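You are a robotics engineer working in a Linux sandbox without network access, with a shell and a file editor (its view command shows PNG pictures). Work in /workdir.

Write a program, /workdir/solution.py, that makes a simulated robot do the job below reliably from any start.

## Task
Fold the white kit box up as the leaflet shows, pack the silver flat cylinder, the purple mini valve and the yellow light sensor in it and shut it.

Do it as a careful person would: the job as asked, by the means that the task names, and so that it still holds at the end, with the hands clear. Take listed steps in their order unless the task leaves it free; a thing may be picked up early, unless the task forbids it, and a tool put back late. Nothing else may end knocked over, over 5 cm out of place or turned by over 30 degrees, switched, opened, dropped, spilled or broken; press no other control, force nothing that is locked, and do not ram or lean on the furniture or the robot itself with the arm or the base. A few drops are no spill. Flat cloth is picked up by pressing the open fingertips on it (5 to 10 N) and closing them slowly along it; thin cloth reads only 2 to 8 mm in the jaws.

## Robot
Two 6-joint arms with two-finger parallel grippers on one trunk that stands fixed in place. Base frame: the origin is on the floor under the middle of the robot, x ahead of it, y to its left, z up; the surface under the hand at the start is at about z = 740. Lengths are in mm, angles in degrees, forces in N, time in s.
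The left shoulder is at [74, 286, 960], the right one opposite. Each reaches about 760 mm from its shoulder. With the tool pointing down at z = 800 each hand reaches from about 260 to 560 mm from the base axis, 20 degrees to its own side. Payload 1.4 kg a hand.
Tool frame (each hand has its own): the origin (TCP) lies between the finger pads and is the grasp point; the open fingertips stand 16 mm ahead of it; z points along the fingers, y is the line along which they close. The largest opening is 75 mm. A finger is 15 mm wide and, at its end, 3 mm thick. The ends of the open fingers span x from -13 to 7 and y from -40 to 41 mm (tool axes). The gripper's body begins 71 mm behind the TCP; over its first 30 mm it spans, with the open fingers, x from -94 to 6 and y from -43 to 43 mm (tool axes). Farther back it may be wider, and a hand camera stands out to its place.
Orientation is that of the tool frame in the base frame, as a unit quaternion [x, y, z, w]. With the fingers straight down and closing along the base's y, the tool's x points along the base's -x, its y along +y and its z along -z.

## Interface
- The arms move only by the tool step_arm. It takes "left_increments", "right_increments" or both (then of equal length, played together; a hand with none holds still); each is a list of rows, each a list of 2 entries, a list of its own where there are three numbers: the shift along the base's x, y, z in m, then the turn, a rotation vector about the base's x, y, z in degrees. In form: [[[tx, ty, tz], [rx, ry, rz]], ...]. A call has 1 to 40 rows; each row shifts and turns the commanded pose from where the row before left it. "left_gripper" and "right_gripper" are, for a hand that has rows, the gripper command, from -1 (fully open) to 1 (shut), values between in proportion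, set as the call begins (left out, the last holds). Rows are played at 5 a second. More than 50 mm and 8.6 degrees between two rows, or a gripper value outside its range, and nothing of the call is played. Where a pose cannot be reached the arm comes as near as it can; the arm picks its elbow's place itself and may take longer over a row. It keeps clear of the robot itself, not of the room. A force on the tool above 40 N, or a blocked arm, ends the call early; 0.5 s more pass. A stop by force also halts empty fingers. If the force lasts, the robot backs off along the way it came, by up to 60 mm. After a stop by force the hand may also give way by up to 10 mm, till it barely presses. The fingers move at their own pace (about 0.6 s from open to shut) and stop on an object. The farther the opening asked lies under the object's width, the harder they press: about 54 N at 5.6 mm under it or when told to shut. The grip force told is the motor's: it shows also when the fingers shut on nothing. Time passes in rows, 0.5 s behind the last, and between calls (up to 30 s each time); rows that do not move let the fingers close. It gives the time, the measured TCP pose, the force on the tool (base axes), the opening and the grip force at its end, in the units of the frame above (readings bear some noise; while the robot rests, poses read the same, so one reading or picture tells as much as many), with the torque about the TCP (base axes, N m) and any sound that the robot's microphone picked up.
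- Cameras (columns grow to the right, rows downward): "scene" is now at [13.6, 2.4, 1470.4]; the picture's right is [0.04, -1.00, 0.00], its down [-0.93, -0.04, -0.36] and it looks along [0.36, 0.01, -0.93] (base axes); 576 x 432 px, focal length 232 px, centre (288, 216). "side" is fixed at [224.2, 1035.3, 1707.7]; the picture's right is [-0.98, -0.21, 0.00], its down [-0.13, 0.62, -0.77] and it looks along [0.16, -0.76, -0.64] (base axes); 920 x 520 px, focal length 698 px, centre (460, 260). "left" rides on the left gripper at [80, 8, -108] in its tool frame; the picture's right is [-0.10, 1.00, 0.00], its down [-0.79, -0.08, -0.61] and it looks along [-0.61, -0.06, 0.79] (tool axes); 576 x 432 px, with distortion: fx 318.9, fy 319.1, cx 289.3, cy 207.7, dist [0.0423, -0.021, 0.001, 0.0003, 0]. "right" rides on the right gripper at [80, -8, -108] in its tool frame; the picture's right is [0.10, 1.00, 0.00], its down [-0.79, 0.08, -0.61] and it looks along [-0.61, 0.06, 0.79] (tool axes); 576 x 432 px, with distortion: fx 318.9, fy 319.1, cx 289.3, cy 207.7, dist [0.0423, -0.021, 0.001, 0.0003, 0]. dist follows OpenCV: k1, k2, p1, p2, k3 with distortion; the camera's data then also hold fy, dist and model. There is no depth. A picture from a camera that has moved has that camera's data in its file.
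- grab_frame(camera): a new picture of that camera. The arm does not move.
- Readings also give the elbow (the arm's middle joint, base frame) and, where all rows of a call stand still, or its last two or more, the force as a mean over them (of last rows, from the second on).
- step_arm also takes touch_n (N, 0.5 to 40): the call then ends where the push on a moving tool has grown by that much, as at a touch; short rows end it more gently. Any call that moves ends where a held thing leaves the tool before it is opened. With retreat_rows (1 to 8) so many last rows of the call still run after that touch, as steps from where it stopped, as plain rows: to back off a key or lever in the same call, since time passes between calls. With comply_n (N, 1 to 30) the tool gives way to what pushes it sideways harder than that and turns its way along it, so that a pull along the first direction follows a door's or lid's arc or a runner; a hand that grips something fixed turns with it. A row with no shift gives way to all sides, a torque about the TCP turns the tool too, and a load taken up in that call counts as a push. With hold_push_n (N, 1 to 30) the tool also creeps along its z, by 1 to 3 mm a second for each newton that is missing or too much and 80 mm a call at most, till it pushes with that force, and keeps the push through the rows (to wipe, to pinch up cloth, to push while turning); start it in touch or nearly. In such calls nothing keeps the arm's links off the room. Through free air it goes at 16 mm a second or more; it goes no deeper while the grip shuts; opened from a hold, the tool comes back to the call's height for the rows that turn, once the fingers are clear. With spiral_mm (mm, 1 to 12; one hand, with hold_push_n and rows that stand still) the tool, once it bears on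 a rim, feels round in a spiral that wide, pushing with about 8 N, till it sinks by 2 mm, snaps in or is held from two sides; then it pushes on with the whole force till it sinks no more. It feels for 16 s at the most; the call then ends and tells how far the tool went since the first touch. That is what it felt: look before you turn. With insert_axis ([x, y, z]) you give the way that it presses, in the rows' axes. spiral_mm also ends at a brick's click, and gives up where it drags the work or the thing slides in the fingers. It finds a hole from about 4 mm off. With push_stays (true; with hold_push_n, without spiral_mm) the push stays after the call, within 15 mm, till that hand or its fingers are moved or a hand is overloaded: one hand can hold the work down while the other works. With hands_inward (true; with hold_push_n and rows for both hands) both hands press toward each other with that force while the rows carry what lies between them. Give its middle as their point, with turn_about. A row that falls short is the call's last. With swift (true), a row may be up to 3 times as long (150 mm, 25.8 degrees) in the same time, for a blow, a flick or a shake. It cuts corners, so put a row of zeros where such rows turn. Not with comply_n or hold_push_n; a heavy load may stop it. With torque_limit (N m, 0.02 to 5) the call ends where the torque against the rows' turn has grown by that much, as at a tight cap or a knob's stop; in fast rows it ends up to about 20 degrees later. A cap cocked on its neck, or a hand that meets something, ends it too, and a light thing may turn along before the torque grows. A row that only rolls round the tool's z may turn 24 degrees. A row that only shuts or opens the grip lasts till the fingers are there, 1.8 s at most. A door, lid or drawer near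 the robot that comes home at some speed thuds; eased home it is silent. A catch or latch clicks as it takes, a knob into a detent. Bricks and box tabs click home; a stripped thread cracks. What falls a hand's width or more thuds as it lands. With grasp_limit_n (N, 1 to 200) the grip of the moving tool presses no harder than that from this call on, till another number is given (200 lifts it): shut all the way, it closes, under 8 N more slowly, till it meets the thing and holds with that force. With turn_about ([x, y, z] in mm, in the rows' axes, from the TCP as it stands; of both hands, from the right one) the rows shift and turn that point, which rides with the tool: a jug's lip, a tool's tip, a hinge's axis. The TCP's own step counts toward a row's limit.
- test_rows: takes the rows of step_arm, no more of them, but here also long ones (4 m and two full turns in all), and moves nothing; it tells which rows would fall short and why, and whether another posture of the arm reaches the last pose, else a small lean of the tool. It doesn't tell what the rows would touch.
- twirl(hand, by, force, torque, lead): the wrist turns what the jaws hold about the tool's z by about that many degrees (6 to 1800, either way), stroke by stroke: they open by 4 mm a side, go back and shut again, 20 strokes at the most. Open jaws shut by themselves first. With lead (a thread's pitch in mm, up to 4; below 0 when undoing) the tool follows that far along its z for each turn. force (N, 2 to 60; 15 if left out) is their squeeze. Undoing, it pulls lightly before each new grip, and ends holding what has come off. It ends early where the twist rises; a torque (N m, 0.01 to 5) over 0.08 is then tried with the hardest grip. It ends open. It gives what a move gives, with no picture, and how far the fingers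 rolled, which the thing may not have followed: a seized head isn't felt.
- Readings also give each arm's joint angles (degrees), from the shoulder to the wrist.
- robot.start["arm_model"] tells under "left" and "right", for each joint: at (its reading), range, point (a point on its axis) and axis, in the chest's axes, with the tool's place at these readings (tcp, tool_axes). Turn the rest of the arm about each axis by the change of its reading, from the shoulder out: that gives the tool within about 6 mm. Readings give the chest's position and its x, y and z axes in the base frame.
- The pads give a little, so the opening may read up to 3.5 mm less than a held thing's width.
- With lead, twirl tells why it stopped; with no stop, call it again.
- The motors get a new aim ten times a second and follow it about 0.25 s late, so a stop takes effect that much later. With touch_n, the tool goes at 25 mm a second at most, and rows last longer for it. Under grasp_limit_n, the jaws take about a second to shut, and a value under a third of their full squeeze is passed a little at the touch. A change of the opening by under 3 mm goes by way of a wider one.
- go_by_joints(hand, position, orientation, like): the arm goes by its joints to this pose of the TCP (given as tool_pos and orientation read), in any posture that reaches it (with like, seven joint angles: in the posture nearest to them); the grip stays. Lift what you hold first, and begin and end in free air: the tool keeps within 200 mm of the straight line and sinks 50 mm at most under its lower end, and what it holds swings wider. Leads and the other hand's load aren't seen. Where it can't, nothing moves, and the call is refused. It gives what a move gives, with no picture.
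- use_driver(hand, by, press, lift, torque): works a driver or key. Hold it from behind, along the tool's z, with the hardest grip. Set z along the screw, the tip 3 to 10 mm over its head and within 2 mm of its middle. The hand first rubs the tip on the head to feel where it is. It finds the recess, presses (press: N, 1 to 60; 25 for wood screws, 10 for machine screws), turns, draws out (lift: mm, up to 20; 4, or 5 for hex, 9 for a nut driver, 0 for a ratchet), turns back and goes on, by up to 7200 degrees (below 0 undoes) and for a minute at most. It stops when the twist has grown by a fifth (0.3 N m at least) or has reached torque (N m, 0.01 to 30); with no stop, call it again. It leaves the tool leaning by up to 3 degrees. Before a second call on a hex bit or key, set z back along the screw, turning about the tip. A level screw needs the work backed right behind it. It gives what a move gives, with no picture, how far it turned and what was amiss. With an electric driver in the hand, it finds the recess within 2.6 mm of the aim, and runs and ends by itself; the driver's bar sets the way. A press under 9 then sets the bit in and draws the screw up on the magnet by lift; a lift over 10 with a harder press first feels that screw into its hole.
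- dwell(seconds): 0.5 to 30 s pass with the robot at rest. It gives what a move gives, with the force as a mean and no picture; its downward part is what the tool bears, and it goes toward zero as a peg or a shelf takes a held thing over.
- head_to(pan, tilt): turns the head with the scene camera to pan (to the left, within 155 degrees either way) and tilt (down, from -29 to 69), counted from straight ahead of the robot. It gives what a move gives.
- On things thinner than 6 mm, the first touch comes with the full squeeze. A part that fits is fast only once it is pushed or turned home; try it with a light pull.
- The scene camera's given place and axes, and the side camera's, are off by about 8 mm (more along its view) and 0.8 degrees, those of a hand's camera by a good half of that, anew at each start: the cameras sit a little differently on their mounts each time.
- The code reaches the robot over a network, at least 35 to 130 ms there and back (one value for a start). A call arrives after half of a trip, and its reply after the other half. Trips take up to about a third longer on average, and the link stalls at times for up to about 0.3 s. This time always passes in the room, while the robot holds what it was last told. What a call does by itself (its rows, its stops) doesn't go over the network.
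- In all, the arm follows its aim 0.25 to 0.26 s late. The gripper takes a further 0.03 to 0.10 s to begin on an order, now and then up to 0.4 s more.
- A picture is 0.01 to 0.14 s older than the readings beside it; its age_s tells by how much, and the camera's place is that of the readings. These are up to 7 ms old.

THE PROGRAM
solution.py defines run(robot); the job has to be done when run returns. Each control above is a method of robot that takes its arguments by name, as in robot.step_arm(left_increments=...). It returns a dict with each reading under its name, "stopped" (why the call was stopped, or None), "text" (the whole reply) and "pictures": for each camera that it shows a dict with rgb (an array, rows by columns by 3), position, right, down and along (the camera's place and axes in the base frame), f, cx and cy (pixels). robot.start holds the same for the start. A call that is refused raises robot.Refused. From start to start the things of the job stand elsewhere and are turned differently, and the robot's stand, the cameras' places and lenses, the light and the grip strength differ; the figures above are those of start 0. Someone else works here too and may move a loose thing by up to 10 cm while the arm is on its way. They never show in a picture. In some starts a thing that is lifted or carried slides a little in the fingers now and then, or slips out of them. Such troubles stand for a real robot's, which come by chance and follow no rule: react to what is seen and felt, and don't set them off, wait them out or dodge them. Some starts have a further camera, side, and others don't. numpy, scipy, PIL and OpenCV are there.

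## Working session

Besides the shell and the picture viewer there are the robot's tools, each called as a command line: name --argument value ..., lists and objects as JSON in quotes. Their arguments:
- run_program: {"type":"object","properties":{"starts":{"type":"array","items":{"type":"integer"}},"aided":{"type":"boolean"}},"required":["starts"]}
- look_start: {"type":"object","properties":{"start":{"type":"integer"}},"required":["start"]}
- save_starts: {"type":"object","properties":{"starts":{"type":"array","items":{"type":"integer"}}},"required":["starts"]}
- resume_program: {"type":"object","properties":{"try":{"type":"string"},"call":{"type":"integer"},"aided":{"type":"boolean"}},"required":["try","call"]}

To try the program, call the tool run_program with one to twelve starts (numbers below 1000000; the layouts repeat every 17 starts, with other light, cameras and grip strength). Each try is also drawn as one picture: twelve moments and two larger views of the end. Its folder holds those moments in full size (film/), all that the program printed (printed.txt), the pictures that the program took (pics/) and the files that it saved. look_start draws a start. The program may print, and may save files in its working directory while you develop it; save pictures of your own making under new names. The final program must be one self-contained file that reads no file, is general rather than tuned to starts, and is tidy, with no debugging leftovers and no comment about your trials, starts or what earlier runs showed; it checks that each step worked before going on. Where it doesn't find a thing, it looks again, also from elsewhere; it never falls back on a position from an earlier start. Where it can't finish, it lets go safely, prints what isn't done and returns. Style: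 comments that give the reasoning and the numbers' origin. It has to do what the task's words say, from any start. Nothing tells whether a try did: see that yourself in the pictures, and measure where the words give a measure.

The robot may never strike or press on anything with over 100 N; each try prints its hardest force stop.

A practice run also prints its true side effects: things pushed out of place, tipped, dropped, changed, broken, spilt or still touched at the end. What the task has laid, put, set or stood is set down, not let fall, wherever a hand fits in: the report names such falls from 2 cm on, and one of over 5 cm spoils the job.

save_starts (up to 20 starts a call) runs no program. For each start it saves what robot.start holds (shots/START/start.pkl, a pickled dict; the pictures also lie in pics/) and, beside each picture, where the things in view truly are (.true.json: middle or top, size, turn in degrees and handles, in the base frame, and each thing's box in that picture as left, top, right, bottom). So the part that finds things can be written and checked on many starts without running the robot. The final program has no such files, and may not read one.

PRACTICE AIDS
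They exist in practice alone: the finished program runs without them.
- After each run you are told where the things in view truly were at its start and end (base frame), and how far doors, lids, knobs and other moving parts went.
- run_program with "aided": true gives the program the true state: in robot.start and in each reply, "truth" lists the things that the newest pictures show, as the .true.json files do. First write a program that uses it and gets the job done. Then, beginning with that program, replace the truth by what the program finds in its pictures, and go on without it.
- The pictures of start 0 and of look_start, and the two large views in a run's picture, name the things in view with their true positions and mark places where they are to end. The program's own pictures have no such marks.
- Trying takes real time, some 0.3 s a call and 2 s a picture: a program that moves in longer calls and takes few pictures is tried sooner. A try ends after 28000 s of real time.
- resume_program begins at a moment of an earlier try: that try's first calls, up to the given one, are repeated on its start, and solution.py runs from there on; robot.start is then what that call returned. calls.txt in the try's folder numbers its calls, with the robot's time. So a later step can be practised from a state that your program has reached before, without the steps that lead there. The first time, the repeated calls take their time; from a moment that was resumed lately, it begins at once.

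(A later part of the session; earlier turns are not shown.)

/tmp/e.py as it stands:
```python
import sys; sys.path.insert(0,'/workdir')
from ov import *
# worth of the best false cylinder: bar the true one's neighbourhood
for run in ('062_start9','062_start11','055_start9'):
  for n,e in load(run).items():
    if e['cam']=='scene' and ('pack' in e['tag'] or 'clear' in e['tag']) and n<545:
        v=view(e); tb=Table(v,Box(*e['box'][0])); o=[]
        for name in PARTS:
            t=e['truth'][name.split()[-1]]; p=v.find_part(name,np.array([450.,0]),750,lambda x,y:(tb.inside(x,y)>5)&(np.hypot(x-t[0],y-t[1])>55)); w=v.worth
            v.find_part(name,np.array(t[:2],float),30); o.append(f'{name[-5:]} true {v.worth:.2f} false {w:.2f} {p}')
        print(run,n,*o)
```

```bash
cd /workdir && cat hooks.py build sm e.py; for r in 58 60 53; do echo "=== $r"; awk -v a=16 -v b=16 '/^STEP/{on=($2>=a && $2<=b)} on' runs/066_start$r/log.txt | cut -c1-220 | head -50; done
```

```text
# ============ development hooks ============
import base64, inspect, pickle, traceback, builtins, re
np.set_printoptions(precision=1, suppress=True, linewidth=250)
_log = open('log.txt', 'w')
def print(*a):
    _log.write(re.sub(r'\[ +', '[', re.sub(' +', ' ', ' '.join(str(x) for x in a))) + '\n'); _log.flush()
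TRUE = {'back wall': 'back', 'lid': 'lid', 'lid flap': 'flap', 'front wall': 'front', 'wall top': 'top', 'inner wall': 'inner'}
for _k, _s in (('right', '+'), ('left', '-')):
    TRUE.update({_k + ' side': 'side' + _s, _k + ' front ear': 'front ear' + _s, _k + ' back ear': 'back ear' + _s, _k + ' lid wing': 'wing' + _s})
class Spy:
    def __init__(s, robot, n=0): s.r, s.n, s.start, s.Refused, s.truth, s.last = robot, n, robot.start, robot.Refused, {}, None
    def __getattr__(s, name):
        def call(**k):
            r = getattr(s.r, name)(**k); s.n += 1
            if name == 'test_rows': return r
            s.last = r; s.truth = {t['name']: t for t in r.get('truth') or []}; return r
        return call
PROBE = False; cv2.setNumThreads(1)
TRUST = False
class D: job = spy = None; pics = []; told = {}; depth = 0
def truth():
    m = isinstance(D.job.rig.robot, Mirror); out = {}
    for n, t in D.spy.truth.items():
        if 'now' in t:
            k = TRUE.get(n[14:])
            if k: out[k.translate(str.maketrans('+-', '-+')) if m else k] = round(t['now'])
        elif n == 'white kit box' or n in PARTS:
            x, y, z = t['centre']; yaw = t['yaw']
            if m: y, yaw = -y, wrap(180 - yaw)
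            out['box' if n[0] == 'w' else n.split()[-1]] = (round(x), round(y), round(yaw), round(z - 740)) + (('tilt', t['tilt']) if t.get('tilt') else ())
    return out
def news():
    t = truth(); ch = {k: v for k, v in t.items() if k not in D.told or (v != D.told[k] if isinstance(v, tuple) else abs(v - D.told[k]) > 1)}; D.told.update(ch)
    return ' '.join(f"{k.replace(' ', '_')}={str(v).replace(' ', '')}" for k, v in ch.items())
def caller():
    f = inspect.currentframe().f_back.f_back; names = []
    while f:
        if f.f_code.co_name in dir(Job) and f.f_code.co_name not in ('attempt',) and not f.f_code.co_name.startswith('_'): names.append((f.f_code.co_name, f.f_lineno))
        f = f.f_back
    return '/'.join(n for n, _ in names[::-1][:2]) + (f':{names[-1][1]}' if names else '')
_play = Rig.play
def play(s, plans, *a, **k):
    try: _play(s, plans, *a, **k)
    finally:
        j = D.job; out = []
        for h in plans:
            arm = s.arms[h]; p = arm.tip()[0]; R = j.box.R if j.box else np.eye(3)
            out.append(f"{h[0]}{np.round(j.box.local(p) if j.box else p).astype(int)} e{np.round((p - arm.aim[0]) @ R).astype(int)} F{np.round(arm.load @ R).astype(int)} g{arm.gap:.0f}")
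        known = ('stops so far', 'time', 'left_', 'right_', 'chest', 'head pan', 'left joints allow', 'right joints allow')
        extra = [l[:200] for l in D.spy.last['text'].split('\n') if l and not l.startswith(known)] if D.spy.last else []
        if PROBE:
            for h in plans:
                p, R, _ = forward(h, s.arms[h].command); P = hand_points(round(s.arms[h].gap)) @ R.T + p
                d = np.hypot(np.hypot(np.maximum(P[:, 0] - 160, 0), np.maximum(abs(P[:, 2] - 841) - 25, 0)), np.maximum(abs(P[:, 1]) - 435, 0)).min()
                if d < 32:
                    t = D.spy.test_rows(**{(OTHER[h] if isinstance(s.robot, Mirror) else h) + '_increments': [[[-0.004, 0, 0], [0, 0, 0]]] * 9})['text']; out.append(f'PLATE {d:.0f} ' + t[:150].replace('\n', '|'))
        print(' ', D.spy.n, caller(), *out, news(), *(['NOTE', extra] if extra else []))
Rig.play = play
_picture = Rig.picture
def picture(s, camera):
    v = _picture(s, camera); j = D.job; real = list(D.spy.last['pictures'].values())[0]
    pic = s.robot.picture(real) if isinstance(s.robot, Mirror) else real
    D.pics.append(dict(n=D.spy.n, cam=camera, tag=caller(), pic={**pic, 'rgb': cv2.imencode('.png', np.ascontiguousarray(pic['rgb']))[1]}, pose=(v.p, v.R, v.pivot), truth=truth(), box=j.box and (j.box.place, dict(j.box.angle))))
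    return v
Rig.picture = picture
_look = Bench.look
def look(s, camera, *g):
    before = s.box.place
    try:
        if not TRUST or not g: return _look(s, camera, *g)
        D.spy.grab_frame(camera=OTHER.get(camera, camera) if isinstance(s.rig.robot, Mirror) else camera)
        true = {n: truth().get(n, D.told.get(n, g[0].get(n, 0))) for x in g for n in x}
        try: _look(s, camera, true)
        except Setback: pass
        s.box = s.box.bent(true); return s.box.angle
    finally:
        t = truth(); h = sorted({n for x in g for n in x}); D.pics[-1].update(pose=(D.fitview.p, D.fitview.R, D.fitview.pivot), guesses=g, result=(s.box.place, dict(s.box.angle)))
        print(' ', D.spy.n, 'LOOK', camera, 'd', s.box.place - before, 'err', s.box.place - t['box'][:3] if 'box' in t else '?', *[f'{n}={s.box.angle[n]:.0f}({t.get(n)})' for n in h], D.fit, news())
Bench.look = look
_fit = View.fit
def fit(s, *a, **k):
    f = _fit(s, *a, **k)
    if getattr(D, 'fitview', None) is not s or f.support > D.best: D.fitview, D.best, D.fit = s, f.support, f'{len(f.hits)}/{len(f.sought)}'
    return f
View.fit = fit
_part = View.find_part
def find_part(s, name, *a, **k):
    p = _part(s, name, *a, **k); D.pics[-1].update(pose=(s.p, s.R, s.pivot)); print(' ', D.spy.n, 'PART', name, p, truth().get(name.split()[-1])); return p
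View.find_part = find_part
_adjust = Bench.adjust
def adjust(s):
    _adjust(s); z = np.hstack([a.misfit(a.errors, s.lies) for a in s.rig.arms.values()]); print(' ', D.spy.n, 'SIGHT', D.fit, 'chi', round((z**2).sum()), len(z), s.box.place, news())
Bench.adjust = adjust
CLASSES = {c.__name__: c for c in (Job, Rig, Arm, Box, Table, View, Mirror)}
def freeze(x):
    if isinstance(x, Spy): return ('@spy',)
    if isinstance(x, type): return None
    if isinstance(x, Mirror): return ('@mirror',)
    if isinstance(x, View): return ('@', 'View', {k: v for k, v in x.__dict__.items() if k in ('p', 'R', 'focal', 'centre', 'distortion')})
    if type(x).__name__ in CLASSES: return ('@', type(x).__name__, freeze(x.__dict__))
    if isinstance(x, dict): return {k: freeze(v) for k, v in x.items()}
    if isinstance(x, np.ndarray) and x.size > 50000 and x.dtype == np.float32: return np.uint8(np.clip(x, 0, 255))
    return x
def thaw(x):
    if isinstance(x, tuple) and x and isinstance(x[0], str):
        if x[0] == '@spy': return D.spy
        if x[0] == '@mirror': m = Mirror.__new__(Mirror); m.robot = D.spy; return m
        if x[0] == '@': o = CLASSES[x[1]].__new__(CLASSES[x[1]]); o.__dict__ = thaw(x[2]); return o
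    if isinstance(x, dict): return {k: thaw(v) for k, v in x.items()}
    if isinstance(x, np.ndarray) and x.size > 50000 and x.dtype == np.uint8: return np.float32(x)
    return x
import zlib
def run(robot):
    skip = 0
    if RESUME:
        skip, n, state = pickle.loads(zlib.decompress(base64.b64decode(RESUME))); D.spy = Spy(robot, n); D.job = thaw(state); D.job.rig.refused = robot.Refused
    else: D.spy = Spy(robot); D.job = Job(D.spy)
    job = D.job; count = [0]; real = Job.attempt
    def attempt(s, step, arguments, tries):
        k = count[0]; count[0] += 1
        if k < skip: return True
        if k >= STOP_AT: return False
        open(f'ck_{k}.pkl', 'wb').write(zlib.compress(pickle.dumps((k, D.spy.n, freeze(job)))))
        name = step.__name__ + str([a for a in arguments if isinstance(a, (str, int))] or '')
        def logged(*a):
            print('STEP', k, name, 'call', D.spy.n); ok = step(*a); print('DONE' if ok else 'FAILED', k, name); return ok
        return real(s, logged, arguments, tries)
    Job.attempt = attempt
    try: _run(robot, job)
    except Exception: print(traceback.format_exc())
    finally:
        pickle.dump(D.pics, open('log.pkl', 'wb')); print('END', D.spy.n, truth())
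#!/bin/bash
# build [dev [stop_at [run_dir step]]]
cd /workdir
if [ "$1" != dev ]; then cat src/[1-9]*.py > solution.py
else ( cat src/[1-9]*.py | sed 's/^def run(robot):/def _run(robot, job):/; /^    job = Job(robot)$/d'; cat hooks.py; echo "STOP_AT = ${2:-99}"; [ -n "$X" ] && cat $X
  if [ -n "$3" ]; then echo "RESUME = '$(base64 -w0 runs/$3/ck_$4.pkl)'"; grep -m1 "^STEP $4 " runs/$3/log.txt >&2; else echo "RESUME = None"; fi ) > solution.py
fi
python3 -m py_compile solution.py && python3 -m pyflakes solution.py 2>/dev/null | head
#!/bin/bash
# sm RUN [from_step]: steps, looks and setbacks of a run, compactly
for d in /workdir/runs/$1*; do echo "== $(basename $d)"; awk -v k=${2:-0} '/^STEP/{on=($2>=k)} on||/^END|^Not|Error/' $d/log.txt | grep -v "^ [0-9]* [a-z_/]*:[0-9]* [lr]\[.*[^]]$\|SIGHT\|^DONE" | python3 -c "
import sys,re
o=''
for l in sys.stdin:
    l=l.rstrip()
    if l.startswith('STEP'): o+='\n'+l[5:].replace(' call ','@').replace(\"'\",'')
    elif ' LOOK ' in l:
        m=re.match(r' (\d+) LOOK (\w)\w* d \[.*?\] err (\[.*?\]|\?) ?(.*?) ?(\d+/\d+)',l); e=[float(x) for x in m[3].strip('[]').split()] if m[3]!='?' else [0,0,0]
        o+=f' |{m[1]}{m[2]} '+(str([round(x) for x in e]).replace(' ','') if max(map(abs,e[:2]))>3.5 or abs(e[2])>1.5 else '')+m[4]+' '+m[5]
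    elif ' PART ' in l:
        m=re.match(r' (\d+) PART \w+ \w+ (\w)\w* (\[.*?\]|None) (.*)',l)
        try: a=[float(x) for x in m[3].strip('[]').split()]; t=eval(m[4]); o+=f' {m[2]}{m[1]}({a[0]-t[0]:.0f},{a[1]-t[1]:.0f},{(a[2]-t[2]+90)%180-90:.0f})'
        except Exception: o+=f' {m[2]}{m[1]}{m[3]}{m[4]}'
    elif l.startswith('FAILED'): o+=' FAILED'
    elif 'heard' in l and 'click' in l: o+=' click'
    else: o+='\n  '+l[:230]
print(o.strip())"; done
_shut = Job.shut
def shut(s):
    ok = _shut(s)
    if ok:
        keep = s.box
        for pose in (([0, -175, 75], tool(90, 35)), ([-10, -150, 110], rot_x(15) @ DOWN)):
            s.rig.arms['right'].use([0, 0, TIP])
            s.travel('right', s.at(*pose), 75, 120)
            with suppress(Setback): s.look('right', {'back': 88, 'lid': (94, 85, 76), 'flap': 90})
            s.box = keep
    return ok
Job.shut = shut
=== 58
STEP 16 roll_front call 316
 317 roll_front/look_at_front:1780 r[-10 -166 129] e[0 -1 -1] F[0 0 0] g55 
 318 LOOK right d [1.2 -0.5 -0. ] err [2.2 2.3 -0.2] front=40(42) inner=1(1) top=43(42) 184/217 
 319 roll_front/travel:1795 r[-10 -142 107] e[0 -1 -2] F[0 0 -1] g55 
 320 roll_front:1796 r[-12 -140 73] e[-2 -1 -2] F[0 0 -1] g55 
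 321 roll_front:1797 r[-12 -49 71] e[-2 -3 -4] F[0 1 -3] g55 inner=4 top=60 front=90 front_ear+=95
 322 roll_front:1799 r[-12 -41 45] e[-2 -2 -5] F[0 -1 -4] g55 top=90 inner=10 front_ear+=97 side+=90
 323 roll_front:1805 r[-12 -85 32] e[-2 0 -3] F[0 0 -6] g44 inner=22 top=97 front=88 front_ear-=91 front_ear+=92
 324 roll_front:1805 r[-12 -85 29] e[-2 0 9] F[0 0 -17] g33 inner=36 front=91 NOTE ['stopped in row 4 (right hand): the held thing left the tool; the commanded pose is now the measured one']
 325 roll_front:1805 r[-12 -88 3] e[-2 -3 -7] F[0 0 -4] g30 inner=66 front=89 top=92 front_ear+=90
 326 roll_front:1809 r[-10 -88 7] e[0 -3 -3] F[0 1 2] g9 box=(370,-99,6,3,'tilt',1) inner=109 top=71 back=1 side+=88
 327 roll_front:1810 r[-11 -87 10] e[-1 1 -2] F[0 0 1] g30 box=(371,-108,6,3,'tilt',1) inner=84 top=69 front_ear-=89
 328 roll_front:1818 r[-11 -85 25] e[-1 -5 1] F[0 1 1] g18 box=(371,-107,6,6,'tilt',3) inner=90 top=75 back=3
 329 roll_front:1819 r[-11 -84 26] e[-1 -4 2] F[1 1 3] g20 box=(371,-107,6,3,'tilt',1) top=72 back=1
 330 roll_front:1819 r[-11 -85 23] e[-1 -5 -1] F[0 2 0] g20 box=(371,-106,6,2)
 331 roll_front:1819 r[-12 -85 24] e[-2 -5 0] F[0 2 0] g20 box=(371,-106,6,2,'tilt',1) inner=88
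 332 roll_front:1820 r[-11 -86 24] e[-1 -6 0] F[0 2 0] g16 inner=92 top=75 front_ear-=92 front_ear+=92
 333 roll_front:1822 r[-12 -86 20] e[-2 -6 6] F[0 2 -19] g16 box=(371,-106,6,1) front=91
 334 roll_front:1823 r[-11 -87 21] e[1 -1 1] F[0 0 0] g15 box=(371,-106,6,3,'tilt',1) inner=94 front_ear-=90 front_ear+=90
 335 roll_front:1818 r[-12 -84 25] e[-2 -4 1] F[0 1 2] g23 box=(371,-107,6,2) inner=83 top=72 front=88
 336 roll_front:1819 r[-12 -86 25] e[-2 -6 1] F[0 3 0] g23 box=(371,-107,6,1) NOTE ['stopped in row 2 (right hand): the held thing left the tool; the commanded pose is now the measured one']
Beginning the step anew: stopped in row 2 (right hand): the held thing left the tool; the commanded pose is now the measured one.
 337 let_go:2141 r[-12 -83 25] e[0 0 0] F[0 0 0] g39 inner=74 top=70
 338 let_go:2143 r[-13 -84 79] e[-2 -1 -2] F[0 0 2] g39 box=(372,-108,6,1) inner=58 top=55 front=52 front_ear+=88 side+=84
 339 let_go/park:2144 l[1 61 126] e[0 3 -4] F[0 0 1] g0 
 341 let_go/park:2144 l[-195 692 230] e[0 -1 0] F[0 0 1] g75 
 342 let_go/park:2144 r[-12 -83 128] e[-2 0 -2] F[0 0 2] g39 
 344 let_go/park:2144 r[-313 -445 226] e[-2 7 -4] F[0 -1 5] g75 
STEP 16 roll_front call 345
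 346 roll_front/pin_for_front:1779 r[0 -191 131] e[0 -1 1] F[0 0 0] g75 
 347 roll_front/pin_for_front:1779 l[1 66 88] e[1 4 -2] F[0 -1 -2] g0 
 348 roll_front/pin_for_front:1779 l[-1 65 12] e[-1 3 -2] F[0 0 0] g0 
 349 roll_front/pin_for_front:1779 l[2 63 13] e[2 1 -1] F[0 -2 -3] g0 
 350 roll_front/pin_for_front:1779 l[0 63 14] e[0 1 0] F[-1 0 1] g0 
 351 roll_front/pin_for_front:1779 l[-1 61 4] e[-1 -1 1] F[0 0 -24] g0 
 352 roll_front/look_at_front:1780 r[-11 -165 129] e[-1 0 -1] F[0 0 -1] g57 
 353 LOOK right d [1.7 -0.3 0.3] err [0.2 0.5 -0.3] front=53(52) inner=23(58) top=58(55) 111/117 
 354 roll_front/travel:1795 r[-11 -95 119] e[-1 1 -1] F[0 0 1] g54 
 355 roll_front:1796 r[-11 -95 82] e[-1 -1 -1] F[0 0 -1] g54 
 356 roll_front:1797 r[-12 -60 45] e[-2 -21 -4] F[0 4 -3] g55 top=60 front=40 front_ear+=81
 357 roll_front:1799 r[-12 -57 41] e[-2 -18 -8] F[0 2 -3] g55 inner=56 front=45 front_ear+=86
 358 roll_front:1805 r[-13 -116 39] e[-3 -31 4] F[-1 6 -7] g45 inner=51 top=69 front=36 front_ear+=81 side+=87
 359 roll_front:1805 r[-13 -120 13] e[-3 -35 -7] F[0 6 -6] g33 inner=74 front=0 top=87 front_ear+=87 side+=84
 360 roll_front:1805 r[-13 -119 13] e[-3 -34 3] F[-1 5 -13] g33 
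 361 roll_front:1809 r[-13 -133 38] e[-3 -48 28] F[-1 8 -13] g2 inner=62 top=42
 362 roll_front:1810 r[-11 -101 24] e[-1 -13 12] F[0 2 1] g30 inner=74 front=5 top=73
 363 roll_front:1818 r[-10 -91 28] e[0 -11 4] F[0 2 0] g20 inner=76 front=16 top=76 front_ear+=90 side-=87
 364 roll_front:1819 r[-10 -90 26] e[0 -10 2] F[0 3 -1] g20 inner=79 top=79 front_ear-=93 front_ear+=92
 365 roll_front:1819 r[-11 -81 23] e[-1 -1 -1] F[0 2 -2] g20 inner=83 top=82 front_ear+=94
 366 roll_front:1819 r[-11 -80 24] e[-1 0 0] F[0 1 -1] g20 top=80
=== 60
STEP 16 roll_front call 321
 322 roll_front/look_at_front:1780 r[-14 -166 130] e[-4 -1 0] F[1 0 1] g55 
 323 LOOK right d [0.1 0.1 -0. ] err [-0.2 0.1 -0.4] front=43(44) inner=0(1) top=42(40) 179/216 
 324 roll_front/travel:1795 r[-12 -140 109] e[-2 -1 -2] F[0 0 -1] g55 
 325 roll_front:1796 r[-12 -138 75] e[-2 -1 -1] F[0 0 -2] g55 
 326 roll_front:1797 r[-13 -49 74] e[-3 -2 -2] F[0 2 -3] g55 box=(369,-69,0,1) inner=3 top=58 front=88
 327 roll_front:1799 r[-13 -39 46] e[-3 0 -3] F[0 -1 -5] g55 top=89 inner=10 front_ear+=94 side-=89 side+=89
 328 roll_front:1805 r[-13 -85 32] e[-3 0 -3] F[0 0 -4] g44 inner=21 top=98 front_ear-=90 front_ear+=90
 329 roll_front:1805 r[-14 -85 24] e[-4 0 4] F[0 0 -13] g32 inner=45 front=90 NOTE ['stopped in row 5 (right hand): the held thing left the tool; the commanded pose is now the measured one']
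 330 roll_front:1805 r[-12 -83 3] e[-2 2 -7] F[0 -1 -4] g30 inner=56
 331 roll_front:1809 r[-10 -86 7] e[0 -1 -3] F[0 0 1] g9 box=(369,-70,0,3,'tilt',1) inner=110 top=71
 332 roll_front:1810 r[-12 -85 10] e[-2 3 -2] F[0 -1 1] g30 box=(369,-79,0,3,'tilt',1) inner=84 front=87 top=69
 333 roll_front:1818 r[-12 -83 24] e[-2 -3 0] F[0 1 -1] g18 box=(369,-78,0,10,'tilt',6) inner=93 front=89 top=76 back=6
 334 roll_front:1819 r[-10 -84 27] e[0 -4 3] F[0 1 -1] g20 box=(370,-79,0,6,'tilt',3) inner=87 back=3
 335 roll_front:1819 r[-11 -84 24] e[-1 -4 0] F[-1 2 -5] g20 box=(370,-78,0,5,'tilt',2) NOTE ['stopped in row 2 (right hand): the held thing left the tool; the commanded pose is now the measured one']
Beginning the step anew: stopped in row 2 (right hand): the held thing left the tool; the commanded pose is now the measured one.
 336 let_go:2141 r[-11 -82 24] e[0 0 0] F[0 0 0] g36 box=(370,-83,0,1) inner=73 top=68 front=86 back=0
 337 let_go:2143 r[-10 -85 79] e[1 -3 0] F[0 1 1] g36 box=(371,-83,1,2) inner=57 top=55 front=52 front_ear-=88 front_ear+=88 side-=87 side+=86
 338 let_go/park:2144 l[0 62 127] e[-1 0 -3] F[0 1 2] g0 box=(371,-83,1,1)
 340 let_go/park:2144 l[-262 643 231] e[1 0 1] F[0 0 0] g75 
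 341 let_go/park:2144 r[-9 -84 130] e[1 -3 0] F[0 0 1] g36 
 343 let_go/park:2144 r[-259 -509 231] e[-3 0 1] F[1 0 0] g75 
STEP 16 roll_front call 344
 345 roll_front/pin_for_front:1779 r[-2 -190 127] e[-2 0 -3] F[0 0 0] g75 
 346 roll_front/pin_for_front:1779 l[0 65 89] e[0 3 -1] F[0 -1 -1] g0 
 347 roll_front/pin_for_front:1779 l[0 65 13] e[0 3 -1] F[0 -1 -2] g0 
 348 roll_front/pin_for_front:1779 l[1 62 13] e[1 0 -1] F[0 -1 -1] g0 
 349 roll_front/pin_for_front:1779 l[0 64 3] e[0 2 0] F[0 -1 -24] g0 
 350 roll_front/look_at_front:1780 r[-10 -164 129] e[0 1 -1] F[0 0 0] g55 
 351 LOOK right d [0.8 -0.2 0.4] err [-1.8 -0.7 -0.3] front=59(52) inner=22(57) top=58(55) 123/134 
 352 roll_front/travel:1795 r[-9 -88 118] e[1 -1 -2] F[0 0 0] g55 
 353 roll_front:1796 r[-11 -86 83] e[-1 -1 -1] F[0 0 -1] g55 
 354 roll_front:1797 r[-11 -58 47] e[-1 -19 -3] F[0 3 -3] g55 top=61 front=43 front_ear+=82
 355 roll_front:1799 r[-11 -57 40] e[-1 -18 -9] F[0 1 -2] g55 front_ear+=84
 356 roll_front:1805 r[-12 -116 39] e[-2 -31 4] F[-1 5 -7] g45 inner=51 top=70 front=36 front_ear+=82
 357 roll_front:1805 r[-12 -123 14] e[-2 -38 -6] F[-1 6 -7] g31 inner=67 front=0 top=85 front_ear+=85
 358 roll_front:1805 r[-12 -123 14] e[-2 -38 4] F[-2 5 -13] g31 
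 359 roll_front:1809 r[-12 -135 31] e[-2 -50 21] F[-1 8 -11] g2 inner=55 top=47
 360 roll_front:1810 r[-11 -104 22] e[-1 -16 10] F[0 2 0] g30 inner=74 front=7 top=76
 361 roll_front:1818 r[-11 -95 27] e[-1 -15 3] F[0 2 0] g20 front=12 front_ear+=88
 362 roll_front:1819 r[-11 -87 26] e[-1 -7 2] F[0 2 -1] g20 inner=79 front=16 top=79 front_ear-=93 front_ear+=93
 363 roll_front:1819 r[-12 -82 23] e[-2 -2 -1] F[0 2 0] g20 inner=82 top=82 front_ear-=95 front_ear+=95
 364 roll_front:1819 r[-12 -79 24] e[-2 1 0] F[2 0 2] g20 
 365 roll_front:1820 r[-8 -81 24] e[2 -1 0] F[1 1 3] g0 box=(371,-84,1,1) front=19 top=80
 366 roll_front:1826 r[-7 -77 25] e[3 3 1] F[1 0 2] g24 box=(372,-84,1,1) front=12 top=78 front_ear-=93 front_ear+=92
 367 roll_front/rise:1827 r[-11 -81 99] e[-1 -1 -1] F[0 0 1] g24 inner=57 top=55 front=19
FAILED 16 roll_front
STEP 16 roll_front call 367
 368 roll_front/look_at_front:1780 r[-9 -81 115] e[0 -1 0] F[0 0 2] g24 
 369 roll_front/look_at_front:1780 r[-9 -165 129] e[1 0 -1] F[0 0 1] g55 
=== 53
STEP 16 roll_front call 336
 337 roll_front/look_at_front:1780 r[-15 -165 131] e[-5 0 1] F[1 0 0] g55 
 338 LOOK right d [0.1 -0.7 -0.2] err [-0.5 0.4 -0.8] front=44(45) inner=-0(1) top=41(40) 171/210 
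 339 roll_front/travel:1795 r[-13 -139 114] e[-3 -1 1] F[0 1 -2] g55 
 340 roll_front:1796 r[-14 -136 79] e[-4 0 2] F[0 0 -2] g55 
 341 roll_front:1797 r[-13 -50 77] e[-3 -2 0] F[1 2 -3] g55 inner=3 top=56 front=87
 342 roll_front:1799 r[-15 -39 49] e[-5 0 -1] F[0 -1 -4] g55 top=86 inner=10 side+=88
 343 roll_front:1805 r[-13 -89 48] e[-3 -4 13] F[0 1 -15] g44 top=92 front=82 front_ear-=89 front_ear+=89 side-=89
 344 roll_front:1805 r[-14 -88 46] e[-4 -3 26] F[1 1 -24] g30 inner=7 front=86
 345 roll_front:1805 r[-13 -87 47] e[-3 -2 37] F[1 1 -30] g30 
 346 roll_front:1809 r[-12 -85 50] e[-2 0 40] F[2 2 -21] g0 top=85 inner=1 front=91 front_ear-=92 front_ear+=92
 347 roll_front:1810 r[-13 -98 51] e[-3 -10 39] F[1 3 -20] g30 top=87
 348 roll_front:1818 r[-13 -88 51] e[-3 -8 27] F[1 2 -11] g20 top=83
 349 roll_front:1819 r[-13 -88 50] e[-3 -8 26] F[0 4 -19] g20 top=85
 350 roll_front:1819 r[-13 -88 49] e[-3 -8 25] F[1 6 -31] g20 top=90
 351 roll_front:1819 r[-17 -89 43] e[-7 -9 19] F[2 7 -37] g20 top=92 side+=90
 352 roll_front:1820 r[-10 -87 55] e[0 -7 31] F[2 8 -50] g16 top=83 NOTE ['stopped in row 1 (right hand): the force on the tool passed its limit at 40 N (the readings are from after the stop); the commanded pose is now t
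Beginning the step anew: stopped in row 1 (right hand): the force on the tool passed its limit at 40 N (the readings are from after the stop); the commanded pose is now the measured one.
 353 let_go:2141 r[-13 -95 52] e[0 -9 1] F[0 2 -3] g32 top=81 side+=88
 354 let_go:2143 r[-15 -87 93] e[-3 -2 -13] F[0 -1 8] g32 top=54 front=52 side-=87 side+=86
 355 let_go/park:2144 l[-11 68 117] e[-7 5 -13] F[0 1 5] g0 
 357 let_go/park:2144 l[-288 639 230] e[0 -1 0] F[0 0 1] g75 
 358 let_go/park:2144 r[-14 -86 119] e[-2 -1 -11] F[0 0 8] g32 
 360 let_go/park:2144 r[-272 -517 234] e[-1 -5 4] F[0 0 -3] g75 
STEP 16 roll_front call 361
 362 roll_front/pin_for_front:1779 r[-2 -193 128] e[-2 -3 -2] F[0 1 -1] g75 
 363 roll_front/pin_for_front:1779 l[0 63 88] e[0 1 -2] F[0 0 0] g0 
 364 roll_front/pin_for_front:1779 l[0 64 12] e[0 2 -2] F[0 -1 -1] g0 
 365 roll_front/pin_for_front:1779 l[4 61 16] e[4 -1 2] F[0 -1 -1] g0 
 366 roll_front/pin_for_front:1779 l[-1 63 12] e[-1 1 -2] F[-1 0 2] g0 
 367 roll_front/pin_for_front:1779 l[1 62 13] e[1 0 -1] F[0 0 2] g0 
 368 roll_front/pin_for_front:1779 l[2 63 5] e[2 1 2] F[-1 0 -23] g0 
 369 roll_front/look_at_front:1780 r[-11 -167 130] e[-1 -2 0] F[0 1 -2] g57 
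 370 LOOK right d [0.9 1. 0.2] err [-0.5 0.9 -0.6] front=52(52) inner=7(1) top=47(54) 156/164 
 371 roll_front/travel:1795 r[-11 -118 121] e[-1 -2 -1] F[0 1 -2] g56 
 372 roll_front:1796 r[-11 -115 86] e[-1 -1 -1] F[0 0 -2] g56 
 373 roll_front:1797 r[-12 -45 63] e[-2 -3 -5] F[0 1 -1] g56 inner=4 top=74 front=86
 374 roll_front:1799 r[-13 -42 45] e[-3 -3 -4] F[0 -1 -5] g56 top=94 inner=9 side-=90 side+=90
 375 roll_front:1805 r[-14 -87 35] e[-4 -2 0] F[0 0 -6] g44 inner=28 top=90 front_ear-=90 front_ear+=90
 376 roll_front:1805 r[-14 -85 9] e[-4 0 -11] F[0 -1 -3] g30 inner=54 front=90 top=98
 377 roll_front:1805 r[-15 -84 2] e[-5 1 -8] F[0 -1 -5] g30 inner=56
 378 roll_front:1809 r[-15 -85 5] e[-5 0 -5] F[1 0 2] g9 inner=111 top=70 side+=88
 379 roll_front:1810 r[-11 -86 10] e[-1 2 -2] F[0 0 1] g30 inner=106
 380 roll_front:1818 r[-12 -80 23] e[-2 0 -1] F[0 0 3] g20 
 381 roll_front:1819 r[-9 -79 25] e[1 1 1] F[0 0 0] g20 
 382 roll_front:1820 r[-9 -79 25] e[1 1 1] F[0 0 -1] g9 inner=110 side-=88
 383 roll_front:1822 r[-9 -80 6] e[1 0 -8] F[0 0 -12] g10 inner=97 top=84 NOTE ['heard: click, click']
 384 roll_front:1823 r[-9 -79 6] e[0 1 -1] F[0 0 -1] g9 
 385 roll_front:1826 r[-8 -80 6] e[0 0 -1] F[0 0 -1] g24 
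 386 roll_front/rise:1827 r[-10 -81 97] e[-1 -1 -3] F[0 0 3] g24 
```

```bash
cd /workdir && for r in 51 52 54 55 56 57 59 61 62; do echo "=== $r"; awk -v a=16 -v b=16 '/^STEP/{on=($2>=a && $2<=b)} on' runs/066_start$r/log.txt | grep -E ":18(0|1|2)" | sed 's/roll_front//; s/front_ear[-+]=[0-9]*//g; s/side[-+]=[0-9]*//g' | cut -c1-170 | head -14; done
```

```text
=== 51
 300 :1805 r[-13 -85 36] e[-3 0 1] F[0 0 -7] g44 inner=24 top=93 front=86    
 301 :1805 r[-13 -84 10] e[-3 1 -10] F[0 0 -5] g30 inner=54 front=90 top=98
 302 :1805 r[-13 -84 3] e[-3 1 -7] F[0 -1 -5] g30 inner=56 
 303 :1809 r[-12 -85 5] e[-2 0 -5] F[0 0 1] g8 inner=107 top=73  
 304 :1810 r[-9 -87 11] e[1 1 -1] F[0 0 0] g30 inner=102 top=77
 305 :1818 r[-10 -81 25] e[0 -1 1] F[0 0 0] g20 
 306 :1820 r[-11 -79 26] e[-1 1 2] F[1 0 3] g9 
 307 :1822 r[-12 -78 24] e[-2 2 10] F[0 0 -23] g9 top=79
 308 :1823 r[-11 -78 26] e[1 0 1] F[0 0 1] g9 
 309 :1818 r[-10 -80 26] e[0 0 2] F[1 0 1] g20 inner=100
 310 :1819 r[-12 -82 25] e[-2 -2 1] F[0 0 -3] g20 
 311 :1819 r[-10 -80 24] e[0 0 0] F[-1 0 -5] g20 
 312 :1820 r[-11 -78 24] e[-1 2 0] F[-1 0 -5] g9 NOTE ['heard: click, click']
 313 :1822 r[-11 -79 22] e[-1 1 8] F[0 1 -26] g9 
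=== 52
 336 :1805 r[-12 -86 36] e[-2 -1 1] F[0 0 -7] g44 inner=28 front=85   
 337 :1805 r[-11 -83 11] e[-1 2 -9] F[0 0 -4] g30 inner=54 front=90 top=98
 338 :1805 r[-11 -83 3] e[-1 2 -7] F[0 -1 -5] g30 inner=56
 339 :1809 r[-11 -84 4] e[-1 1 -6] F[0 0 3] g8 inner=106 top=74
 340 :1810 r[-12 -86 12] e[-2 2 0] F[0 0 0] g30 inner=102 top=77
 341 :1818 r[-12 -80 25] e[-2 0 1] F[0 0 2] g20 
 342 :1819 r[-10 -79 26] e[0 1 2] F[0 0 1] g20 
 343 :1819 r[-10 -81 24] e[0 -1 0] F[0 0 0] g20 
 344 :1820 r[-10 -77 24] e[0 3 0] F[0 -1 -1] g9 top=80 inner=100
 345 :1822 r[-10 -78 24] e[0 2 10] F[0 0 -21] g9 NOTE ['heard: click, click']
 346 :1823 r[-10 -77 25] e[0 1 1] F[0 0 2] g9 
 347 :1826 r[-9 -78 24] e[1 0 -1] F[0 0 6] g24 
 348 /rise:1827 r[-11 -79 101] e[-2 -1 1] F[0 0 1] g24 
=== 54
 301 :1805 r[-8 -87 33] e[2 -2 -2] F[0 0 -8] g44 inner=20 top=97   
 302 :1805 r[-9 -87 8] e[1 -2 -12] F[0 0 -6] g30 inner=55 front=91
 303 :1805 r[-9 -87 2] e[1 -2 -8] F[0 0 -6] g30 
 304 :1809 r[-9 -87 5] e[1 -2 -5] F[0 0 -2] g9 inner=109 top=71   
 305 :1810 r[-10 -87 8] e[0 1 -4] F[0 0 1] g29 
 306 :1818 r[-9 -81 22] e[1 -1 -2] F[0 0 0] g20 box=(380,-61,0,1)
 307 :1819 r[-6 -78 26] e[4 2 2] F[0 0 0] g20 
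 308 :1819 r[-13 -81 19] e[-3 -1 -5] F[0 0 -1] g20 
 309 :1819 r[-8 -79 24] e[2 1 0] F[0 0 -2] g20 
 310 :1820 r[-9 -80 24] e[1 0 0] F[0 0 2] g9 
 311 :1822 r[-9 -81 21] e[1 -1 7] F[0 1 -21] g9 
 312 :1823 r[-9 -81 23] e[0 0 3] F[0 0 0] g9 inner=107 top=73
 313 :1818 r[-8 -80 24] e[2 0 0] F[0 0 -3] g20 top=70
 314 :1819 r[-13 -83 22] e[-3 -3 -2] F[0 1 -3] g20 
=== 55
 311 :1805 r[-12 -89 34] e[-2 -4 -1] F[0 1 -4] g44 top=98 inner=19    
 312 :1805 r[-11 -87 13] e[-1 -2 -7] F[0 0 -6] g30 inner=52
 313 :1805 r[-12 -86 3] e[-2 -1 -7] F[0 0 -4] g30 inner=55
 314 :1809 r[-12 -86 6] e[-2 -1 -4] F[0 0 0] g8 box=(367,-61,0,2) inner=109 top=72   
 315 :1810 r[-14 -88 12] e[-4 0 0] F[0 0 0] g30 box=(367,-61,0,1) top=70
 316 :1818 r[-12 -80 24] e[-2 0 0] F[0 0 0] g20 
 317 :1819 r[-11 -78 24] e[-1 2 0] F[1 0 2] g20 
 318 :1820 r[-10 -80 24] e[0 0 0] F[1 0 3] g9 top=72
 319 :1822 r[-10 -81 23] e[0 -1 9] F[0 1 -22] g9 
 320 :1823 r[-10 -81 24] e[0 1 1] F[0 0 1] g9 
 321 :1818 r[-9 -80 26] e[1 0 2] F[0 0 1] g20 top=74 inner=105
 322 :1819 r[-11 -81 25] e[-1 -1 1] F[0 1 -2] g20 
 323 :1819 r[-13 -82 22] e[-3 -2 -2] F[0 1 0] g20 
 324 :1819 r[-9 -80 23] e[1 0 -1] F[0 0 3] g20 
=== 56
 307 :1805 r[-11 -86 34] e[-1 -1 -1] F[0 0 -5] g44 inner=30 front=86 
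 308 :1805 r[-10 -85 10] e[0 0 -10] F[0 0 -5] g30 inner=55 front=90 top=98 
 309 :1805 r[-10 -84 3] e[0 1 -7] F[0 -1 -4] g30 
 310 :1809 r[-10 -85 5] e[0 0 -5] F[0 0 1] g9 inner=109 top=72 
 311 :1810 r[-13 -86 10] e[-3 2 -2] F[1 -1 2] g29 inner=102 top=76
 312 :1818 r[-11 -79 23] e[-1 1 -1] F[0 0 2] g20 
 313 :1819 r[-10 -81 24] e[0 -1 0] F[0 0 2] g20 top=78
 314 :1820 r[-11 -79 25] e[-1 1 1] F[1 -1 4] g9 box=(377,-65,0,2)
 315 :1822 r[-10 -80 22] e[0 0 8] F[0 1 -20] g9 box=(377,-65,0,1) top=81 inner=100 NOTE ['heard: click, click']
 316 :1823 r[-10 -80 24] e[0 1 2] F[0 0 2] g9 
 317 :1826 r[-10 -80 24] e[0 1 2] F[1 0 5] g24 inner=98
 318 /rise:1827 r[-12 -81 98] e[-2 0 -2] F[0 0 2] g24 
=== 57
 331 :1805 r[-11 -84 32] e[-1 1 -3] F[0 0 -6] g44 inner=30 top=92  
 332 :1805 r[-10 -83 4] e[0 2 -16] F[0 -1 -2] g30 inner=60 top=94
 333 :1805 r[-11 -83 2] e[-1 2 -8] F[0 -1 -4] g30 
 334 :1809 r[-11 -84 4] e[-1 1 -6] F[0 0 2] g8 front=90 inner=109 top=71 
 335 :1810 r[-15 -87 8] e[-5 1 -4] F[1 0 2] g30 
 336 :1818 r[-12 -78 21] e[-2 2 -3] F[0 0 2] g20 
 337 :1819 r[-12 -79 23] e[-2 1 -1] F[0 -1 3] g20 
 338 :1819 r[-10 -79 25] e[0 1 1] F[1 -1 1] g20 
 339 :1820 r[-10 -79 25] e[0 1 1] F[1 -1 5] g9 box=(371,-63,-2,2) top=73 
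 340 :1822 r[-11 -78 22] e[-1 2 8] F[1 0 -17] g9 box=(371,-63,-2,1) inner=106
 341 :1823 r[-10 -78 25] e[1 0 3] F[0 0 0] g9 
 342 :1818 r[-10 -79 25] e[0 1 1] F[0 0 3] g20 top=75 inner=104
 343 :1820 r[-10 -79 25] e[0 1 1] F[0 0 3] g9 
 344 :1822 r[-11 -80 22] e[-1 0 8] F[0 1 -24] g9 top=80 inner=100 NOTE ['heard: click, click']
=== 59
 301 :1805 r[-12 -88 34] e[-2 -3 -1] F[0 0 -4] g44 inner=19 top=98  
 302 :1805 r[-13 -85 12] e[-3 0 -8] F[0 0 -5] g30 inner=53
 303 :1805 r[-13 -85 3] e[-3 0 -7] F[0 0 -5] g30 inner=55
 304 :1809 r[-13 -85 5] e[-3 0 -5] F[0 0 3] g8 box=(381,-65,1,2) inner=110 top=70
 305 :1810 r[-14 -86 10] e[-4 2 -2] F[0 0 1] g29 box=(382,-65,1,1)
 306 :1818 r[-14 -79 22] e[-4 1 -2] F[0 0 2] g20 
 307 :1819 r[-10 -79 24] e[0 1 0] F[0 0 4] g20 inner=108
 308 :1820 r[-10 -79 24] e[0 1 0] F[1 -1 6] g9 box=(382,-65,1,2)
 309 :1822 r[-10 -80 23] e[0 0 9] F[0 0 -21] g9 box=(382,-65,1,1) top=72
 310 :1823 r[-10 -80 24] e[1 0 1] F[0 0 2] g9 
 311 :1818 r[-8 -80 26] e[2 0 2] F[0 0 2] g20 top=70
 312 :1819 r[-10 -81 25] e[0 -1 1] F[0 0 1] g20 
 313 :1820 r[-11 -80 24] e[-1 0 0] F[0 0 2] g9 
 314 :1822 r[-12 -81 23] e[-2 -1 9] F[0 0 -23] g9 top=72
=== 61
 265 :1805 r[-11 -89 35] e[-1 -4 0] F[0 1 -7] g44 top=98 inner=21  
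 266 :1805 r[-11 -83 11] e[-1 2 -9] F[0 0 -6] g30 inner=54
 267 :1805 r[-11 -83 3] e[-1 2 -7] F[0 -1 -5] g30 inner=56
 268 :1809 r[-10 -84 6] e[0 1 -4] F[0 0 0] g9 box=(364,-65,-1,2) front=90 inner=110 top=70
 269 :1810 r[-13 -85 10] e[-3 3 -2] F[1 0 1] g30 box=(364,-65,-1,1) inner=108
 270 :1818 r[-12 -78 23] e[-2 2 -1] F[0 0 0] g20 
 271 :1819 r[-10 -78 25] e[0 2 1] F[0 0 -1] g20 
 272 :1819 r[-11 -81 24] e[-1 -1 0] F[0 0 -2] g20 
 273 :1820 r[-11 -76 24] e[-1 4 0] F[0 -1 -2] g9 inner=110
 274 :1822 r[-11 -78 24] e[-1 2 10] F[-1 0 -26] g9 
 275 :1823 r[-11 -77 24] e[0 0 0] F[0 0 1] g9 
 276 :1818 r[-12 -79 25] e[-2 1 1] F[1 0 3] g20 
 277 :1819 r[-12 -79 25] e[-2 1 1] F[1 0 2] g20 
 278 :1819 r[-10 -79 24] e[0 1 0] F[0 0 -1] g20 
=== 62
 318 :1805 r[-13 -85 32] e[-3 0 -3] F[0 0 -4] g44 inner=20 top=98 front=89   
 319 :1805 r[-11 -86 10] e[-1 -1 -10] F[0 0 -5] g30 inner=54 front=91
 320 :1805 r[-12 -85 3] e[-2 0 -7] F[0 0 -5] g30 
 321 :1809 r[-11 -84 4] e[-1 1 -6] F[0 0 2] g9 inner=109 top=71  
 322 :1810 r[-12 -86 10] e[-2 2 -2] F[1 0 2] g30 
 323 :1818 r[-11 -78 22] e[-1 2 -2] F[0 0 1] g20 
 324 :1819 r[-10 -79 26] e[0 1 2] F[0 0 1] g20 
 325 :1819 r[-11 -80 21] e[-1 0 -3] F[0 0 0] g20 
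 326 :1819 r[-11 -80 21] e[-1 0 -3] F[0 0 0] g20 
 327 :1820 r[-11 -81 21] e[-1 -1 -3] F[0 0 1] g9 
 328 :1822 r[-11 -81 4] e[-1 -1 -10] F[0 0 -11] g9 inner=96 top=84 NOTE ['heard: click, click']
 329 :1823 r[-10 -80 3] e[1 1 -1] F[-1 -1 -4] g9 
 330 :1826 r[-10 -88 3] e[1 -7 0] F[-1 1 -5] g24 
 331 /rise:1827 r[-9 -84 98] e[2 -3 -2] F[0 0 2] g24 front=89
```

```bash
cd /workdir && awk -v a=25 -v b=25 '/^STEP/{on=($2>=a && $2<=b)} on' runs/066_start59/log.txt | grep -E "tuck_flap|STEP|LOOK|push_lid" | sed 's/shut\///; s/front_ear[-+]=[0-9]*//g; s/side[-+]=[0-9]*//g' | cut -c1-190 | head -90
```

```text
STEP 25 shut call 470
 474 LOOK scene d [0.7 0.4 0.1] err [-0.5 -2.7 0. ] back=22(None) flap=52(None) lid=21(None) 384/594 
 522 LOOK scene d [2. -1.7 0.3] err [0.4 -2.4 0.3] back=47(None) flap=66(None) lid=48(None) 237/448 
STEP 25 shut call 522
 524 LOOK scene d [0.3 -0.4 0.1] err [0.7 -2.8 0.4] back=46(None) flap=66(None) lid=46(None) 250/453 
 568 LOOK scene d [1.8 -4.4 -0.2] err [0.6 -2.2 0.3] back=47(None) flap=69(None) lid=47(None) 248/449 
STEP 25 shut call 568
 570 LOOK scene d [0.1 0.3 0.3] err [0.7 -1.9 0.6] back=46(None) flap=71(None) lid=46(None) 259/452 
 610 LOOK scene d [3.5 -3.3 -0.6] err [3.2 -4.2 -1. ] back=91(None) flap=95(None) lid=85(None) 208/367 
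 612 LOOK right d [-7.4 1.6 1.1] err [-4.2 -2.6 0.1] back=80(None) flap=90(90) lid=96(87) 140/219 
 615 LOOK right d [-7.5 0.9 0.7] err [-4.3 -3.3 -0.2] back=88(None) flap=90(90) lid=85(87) 76/159 
```

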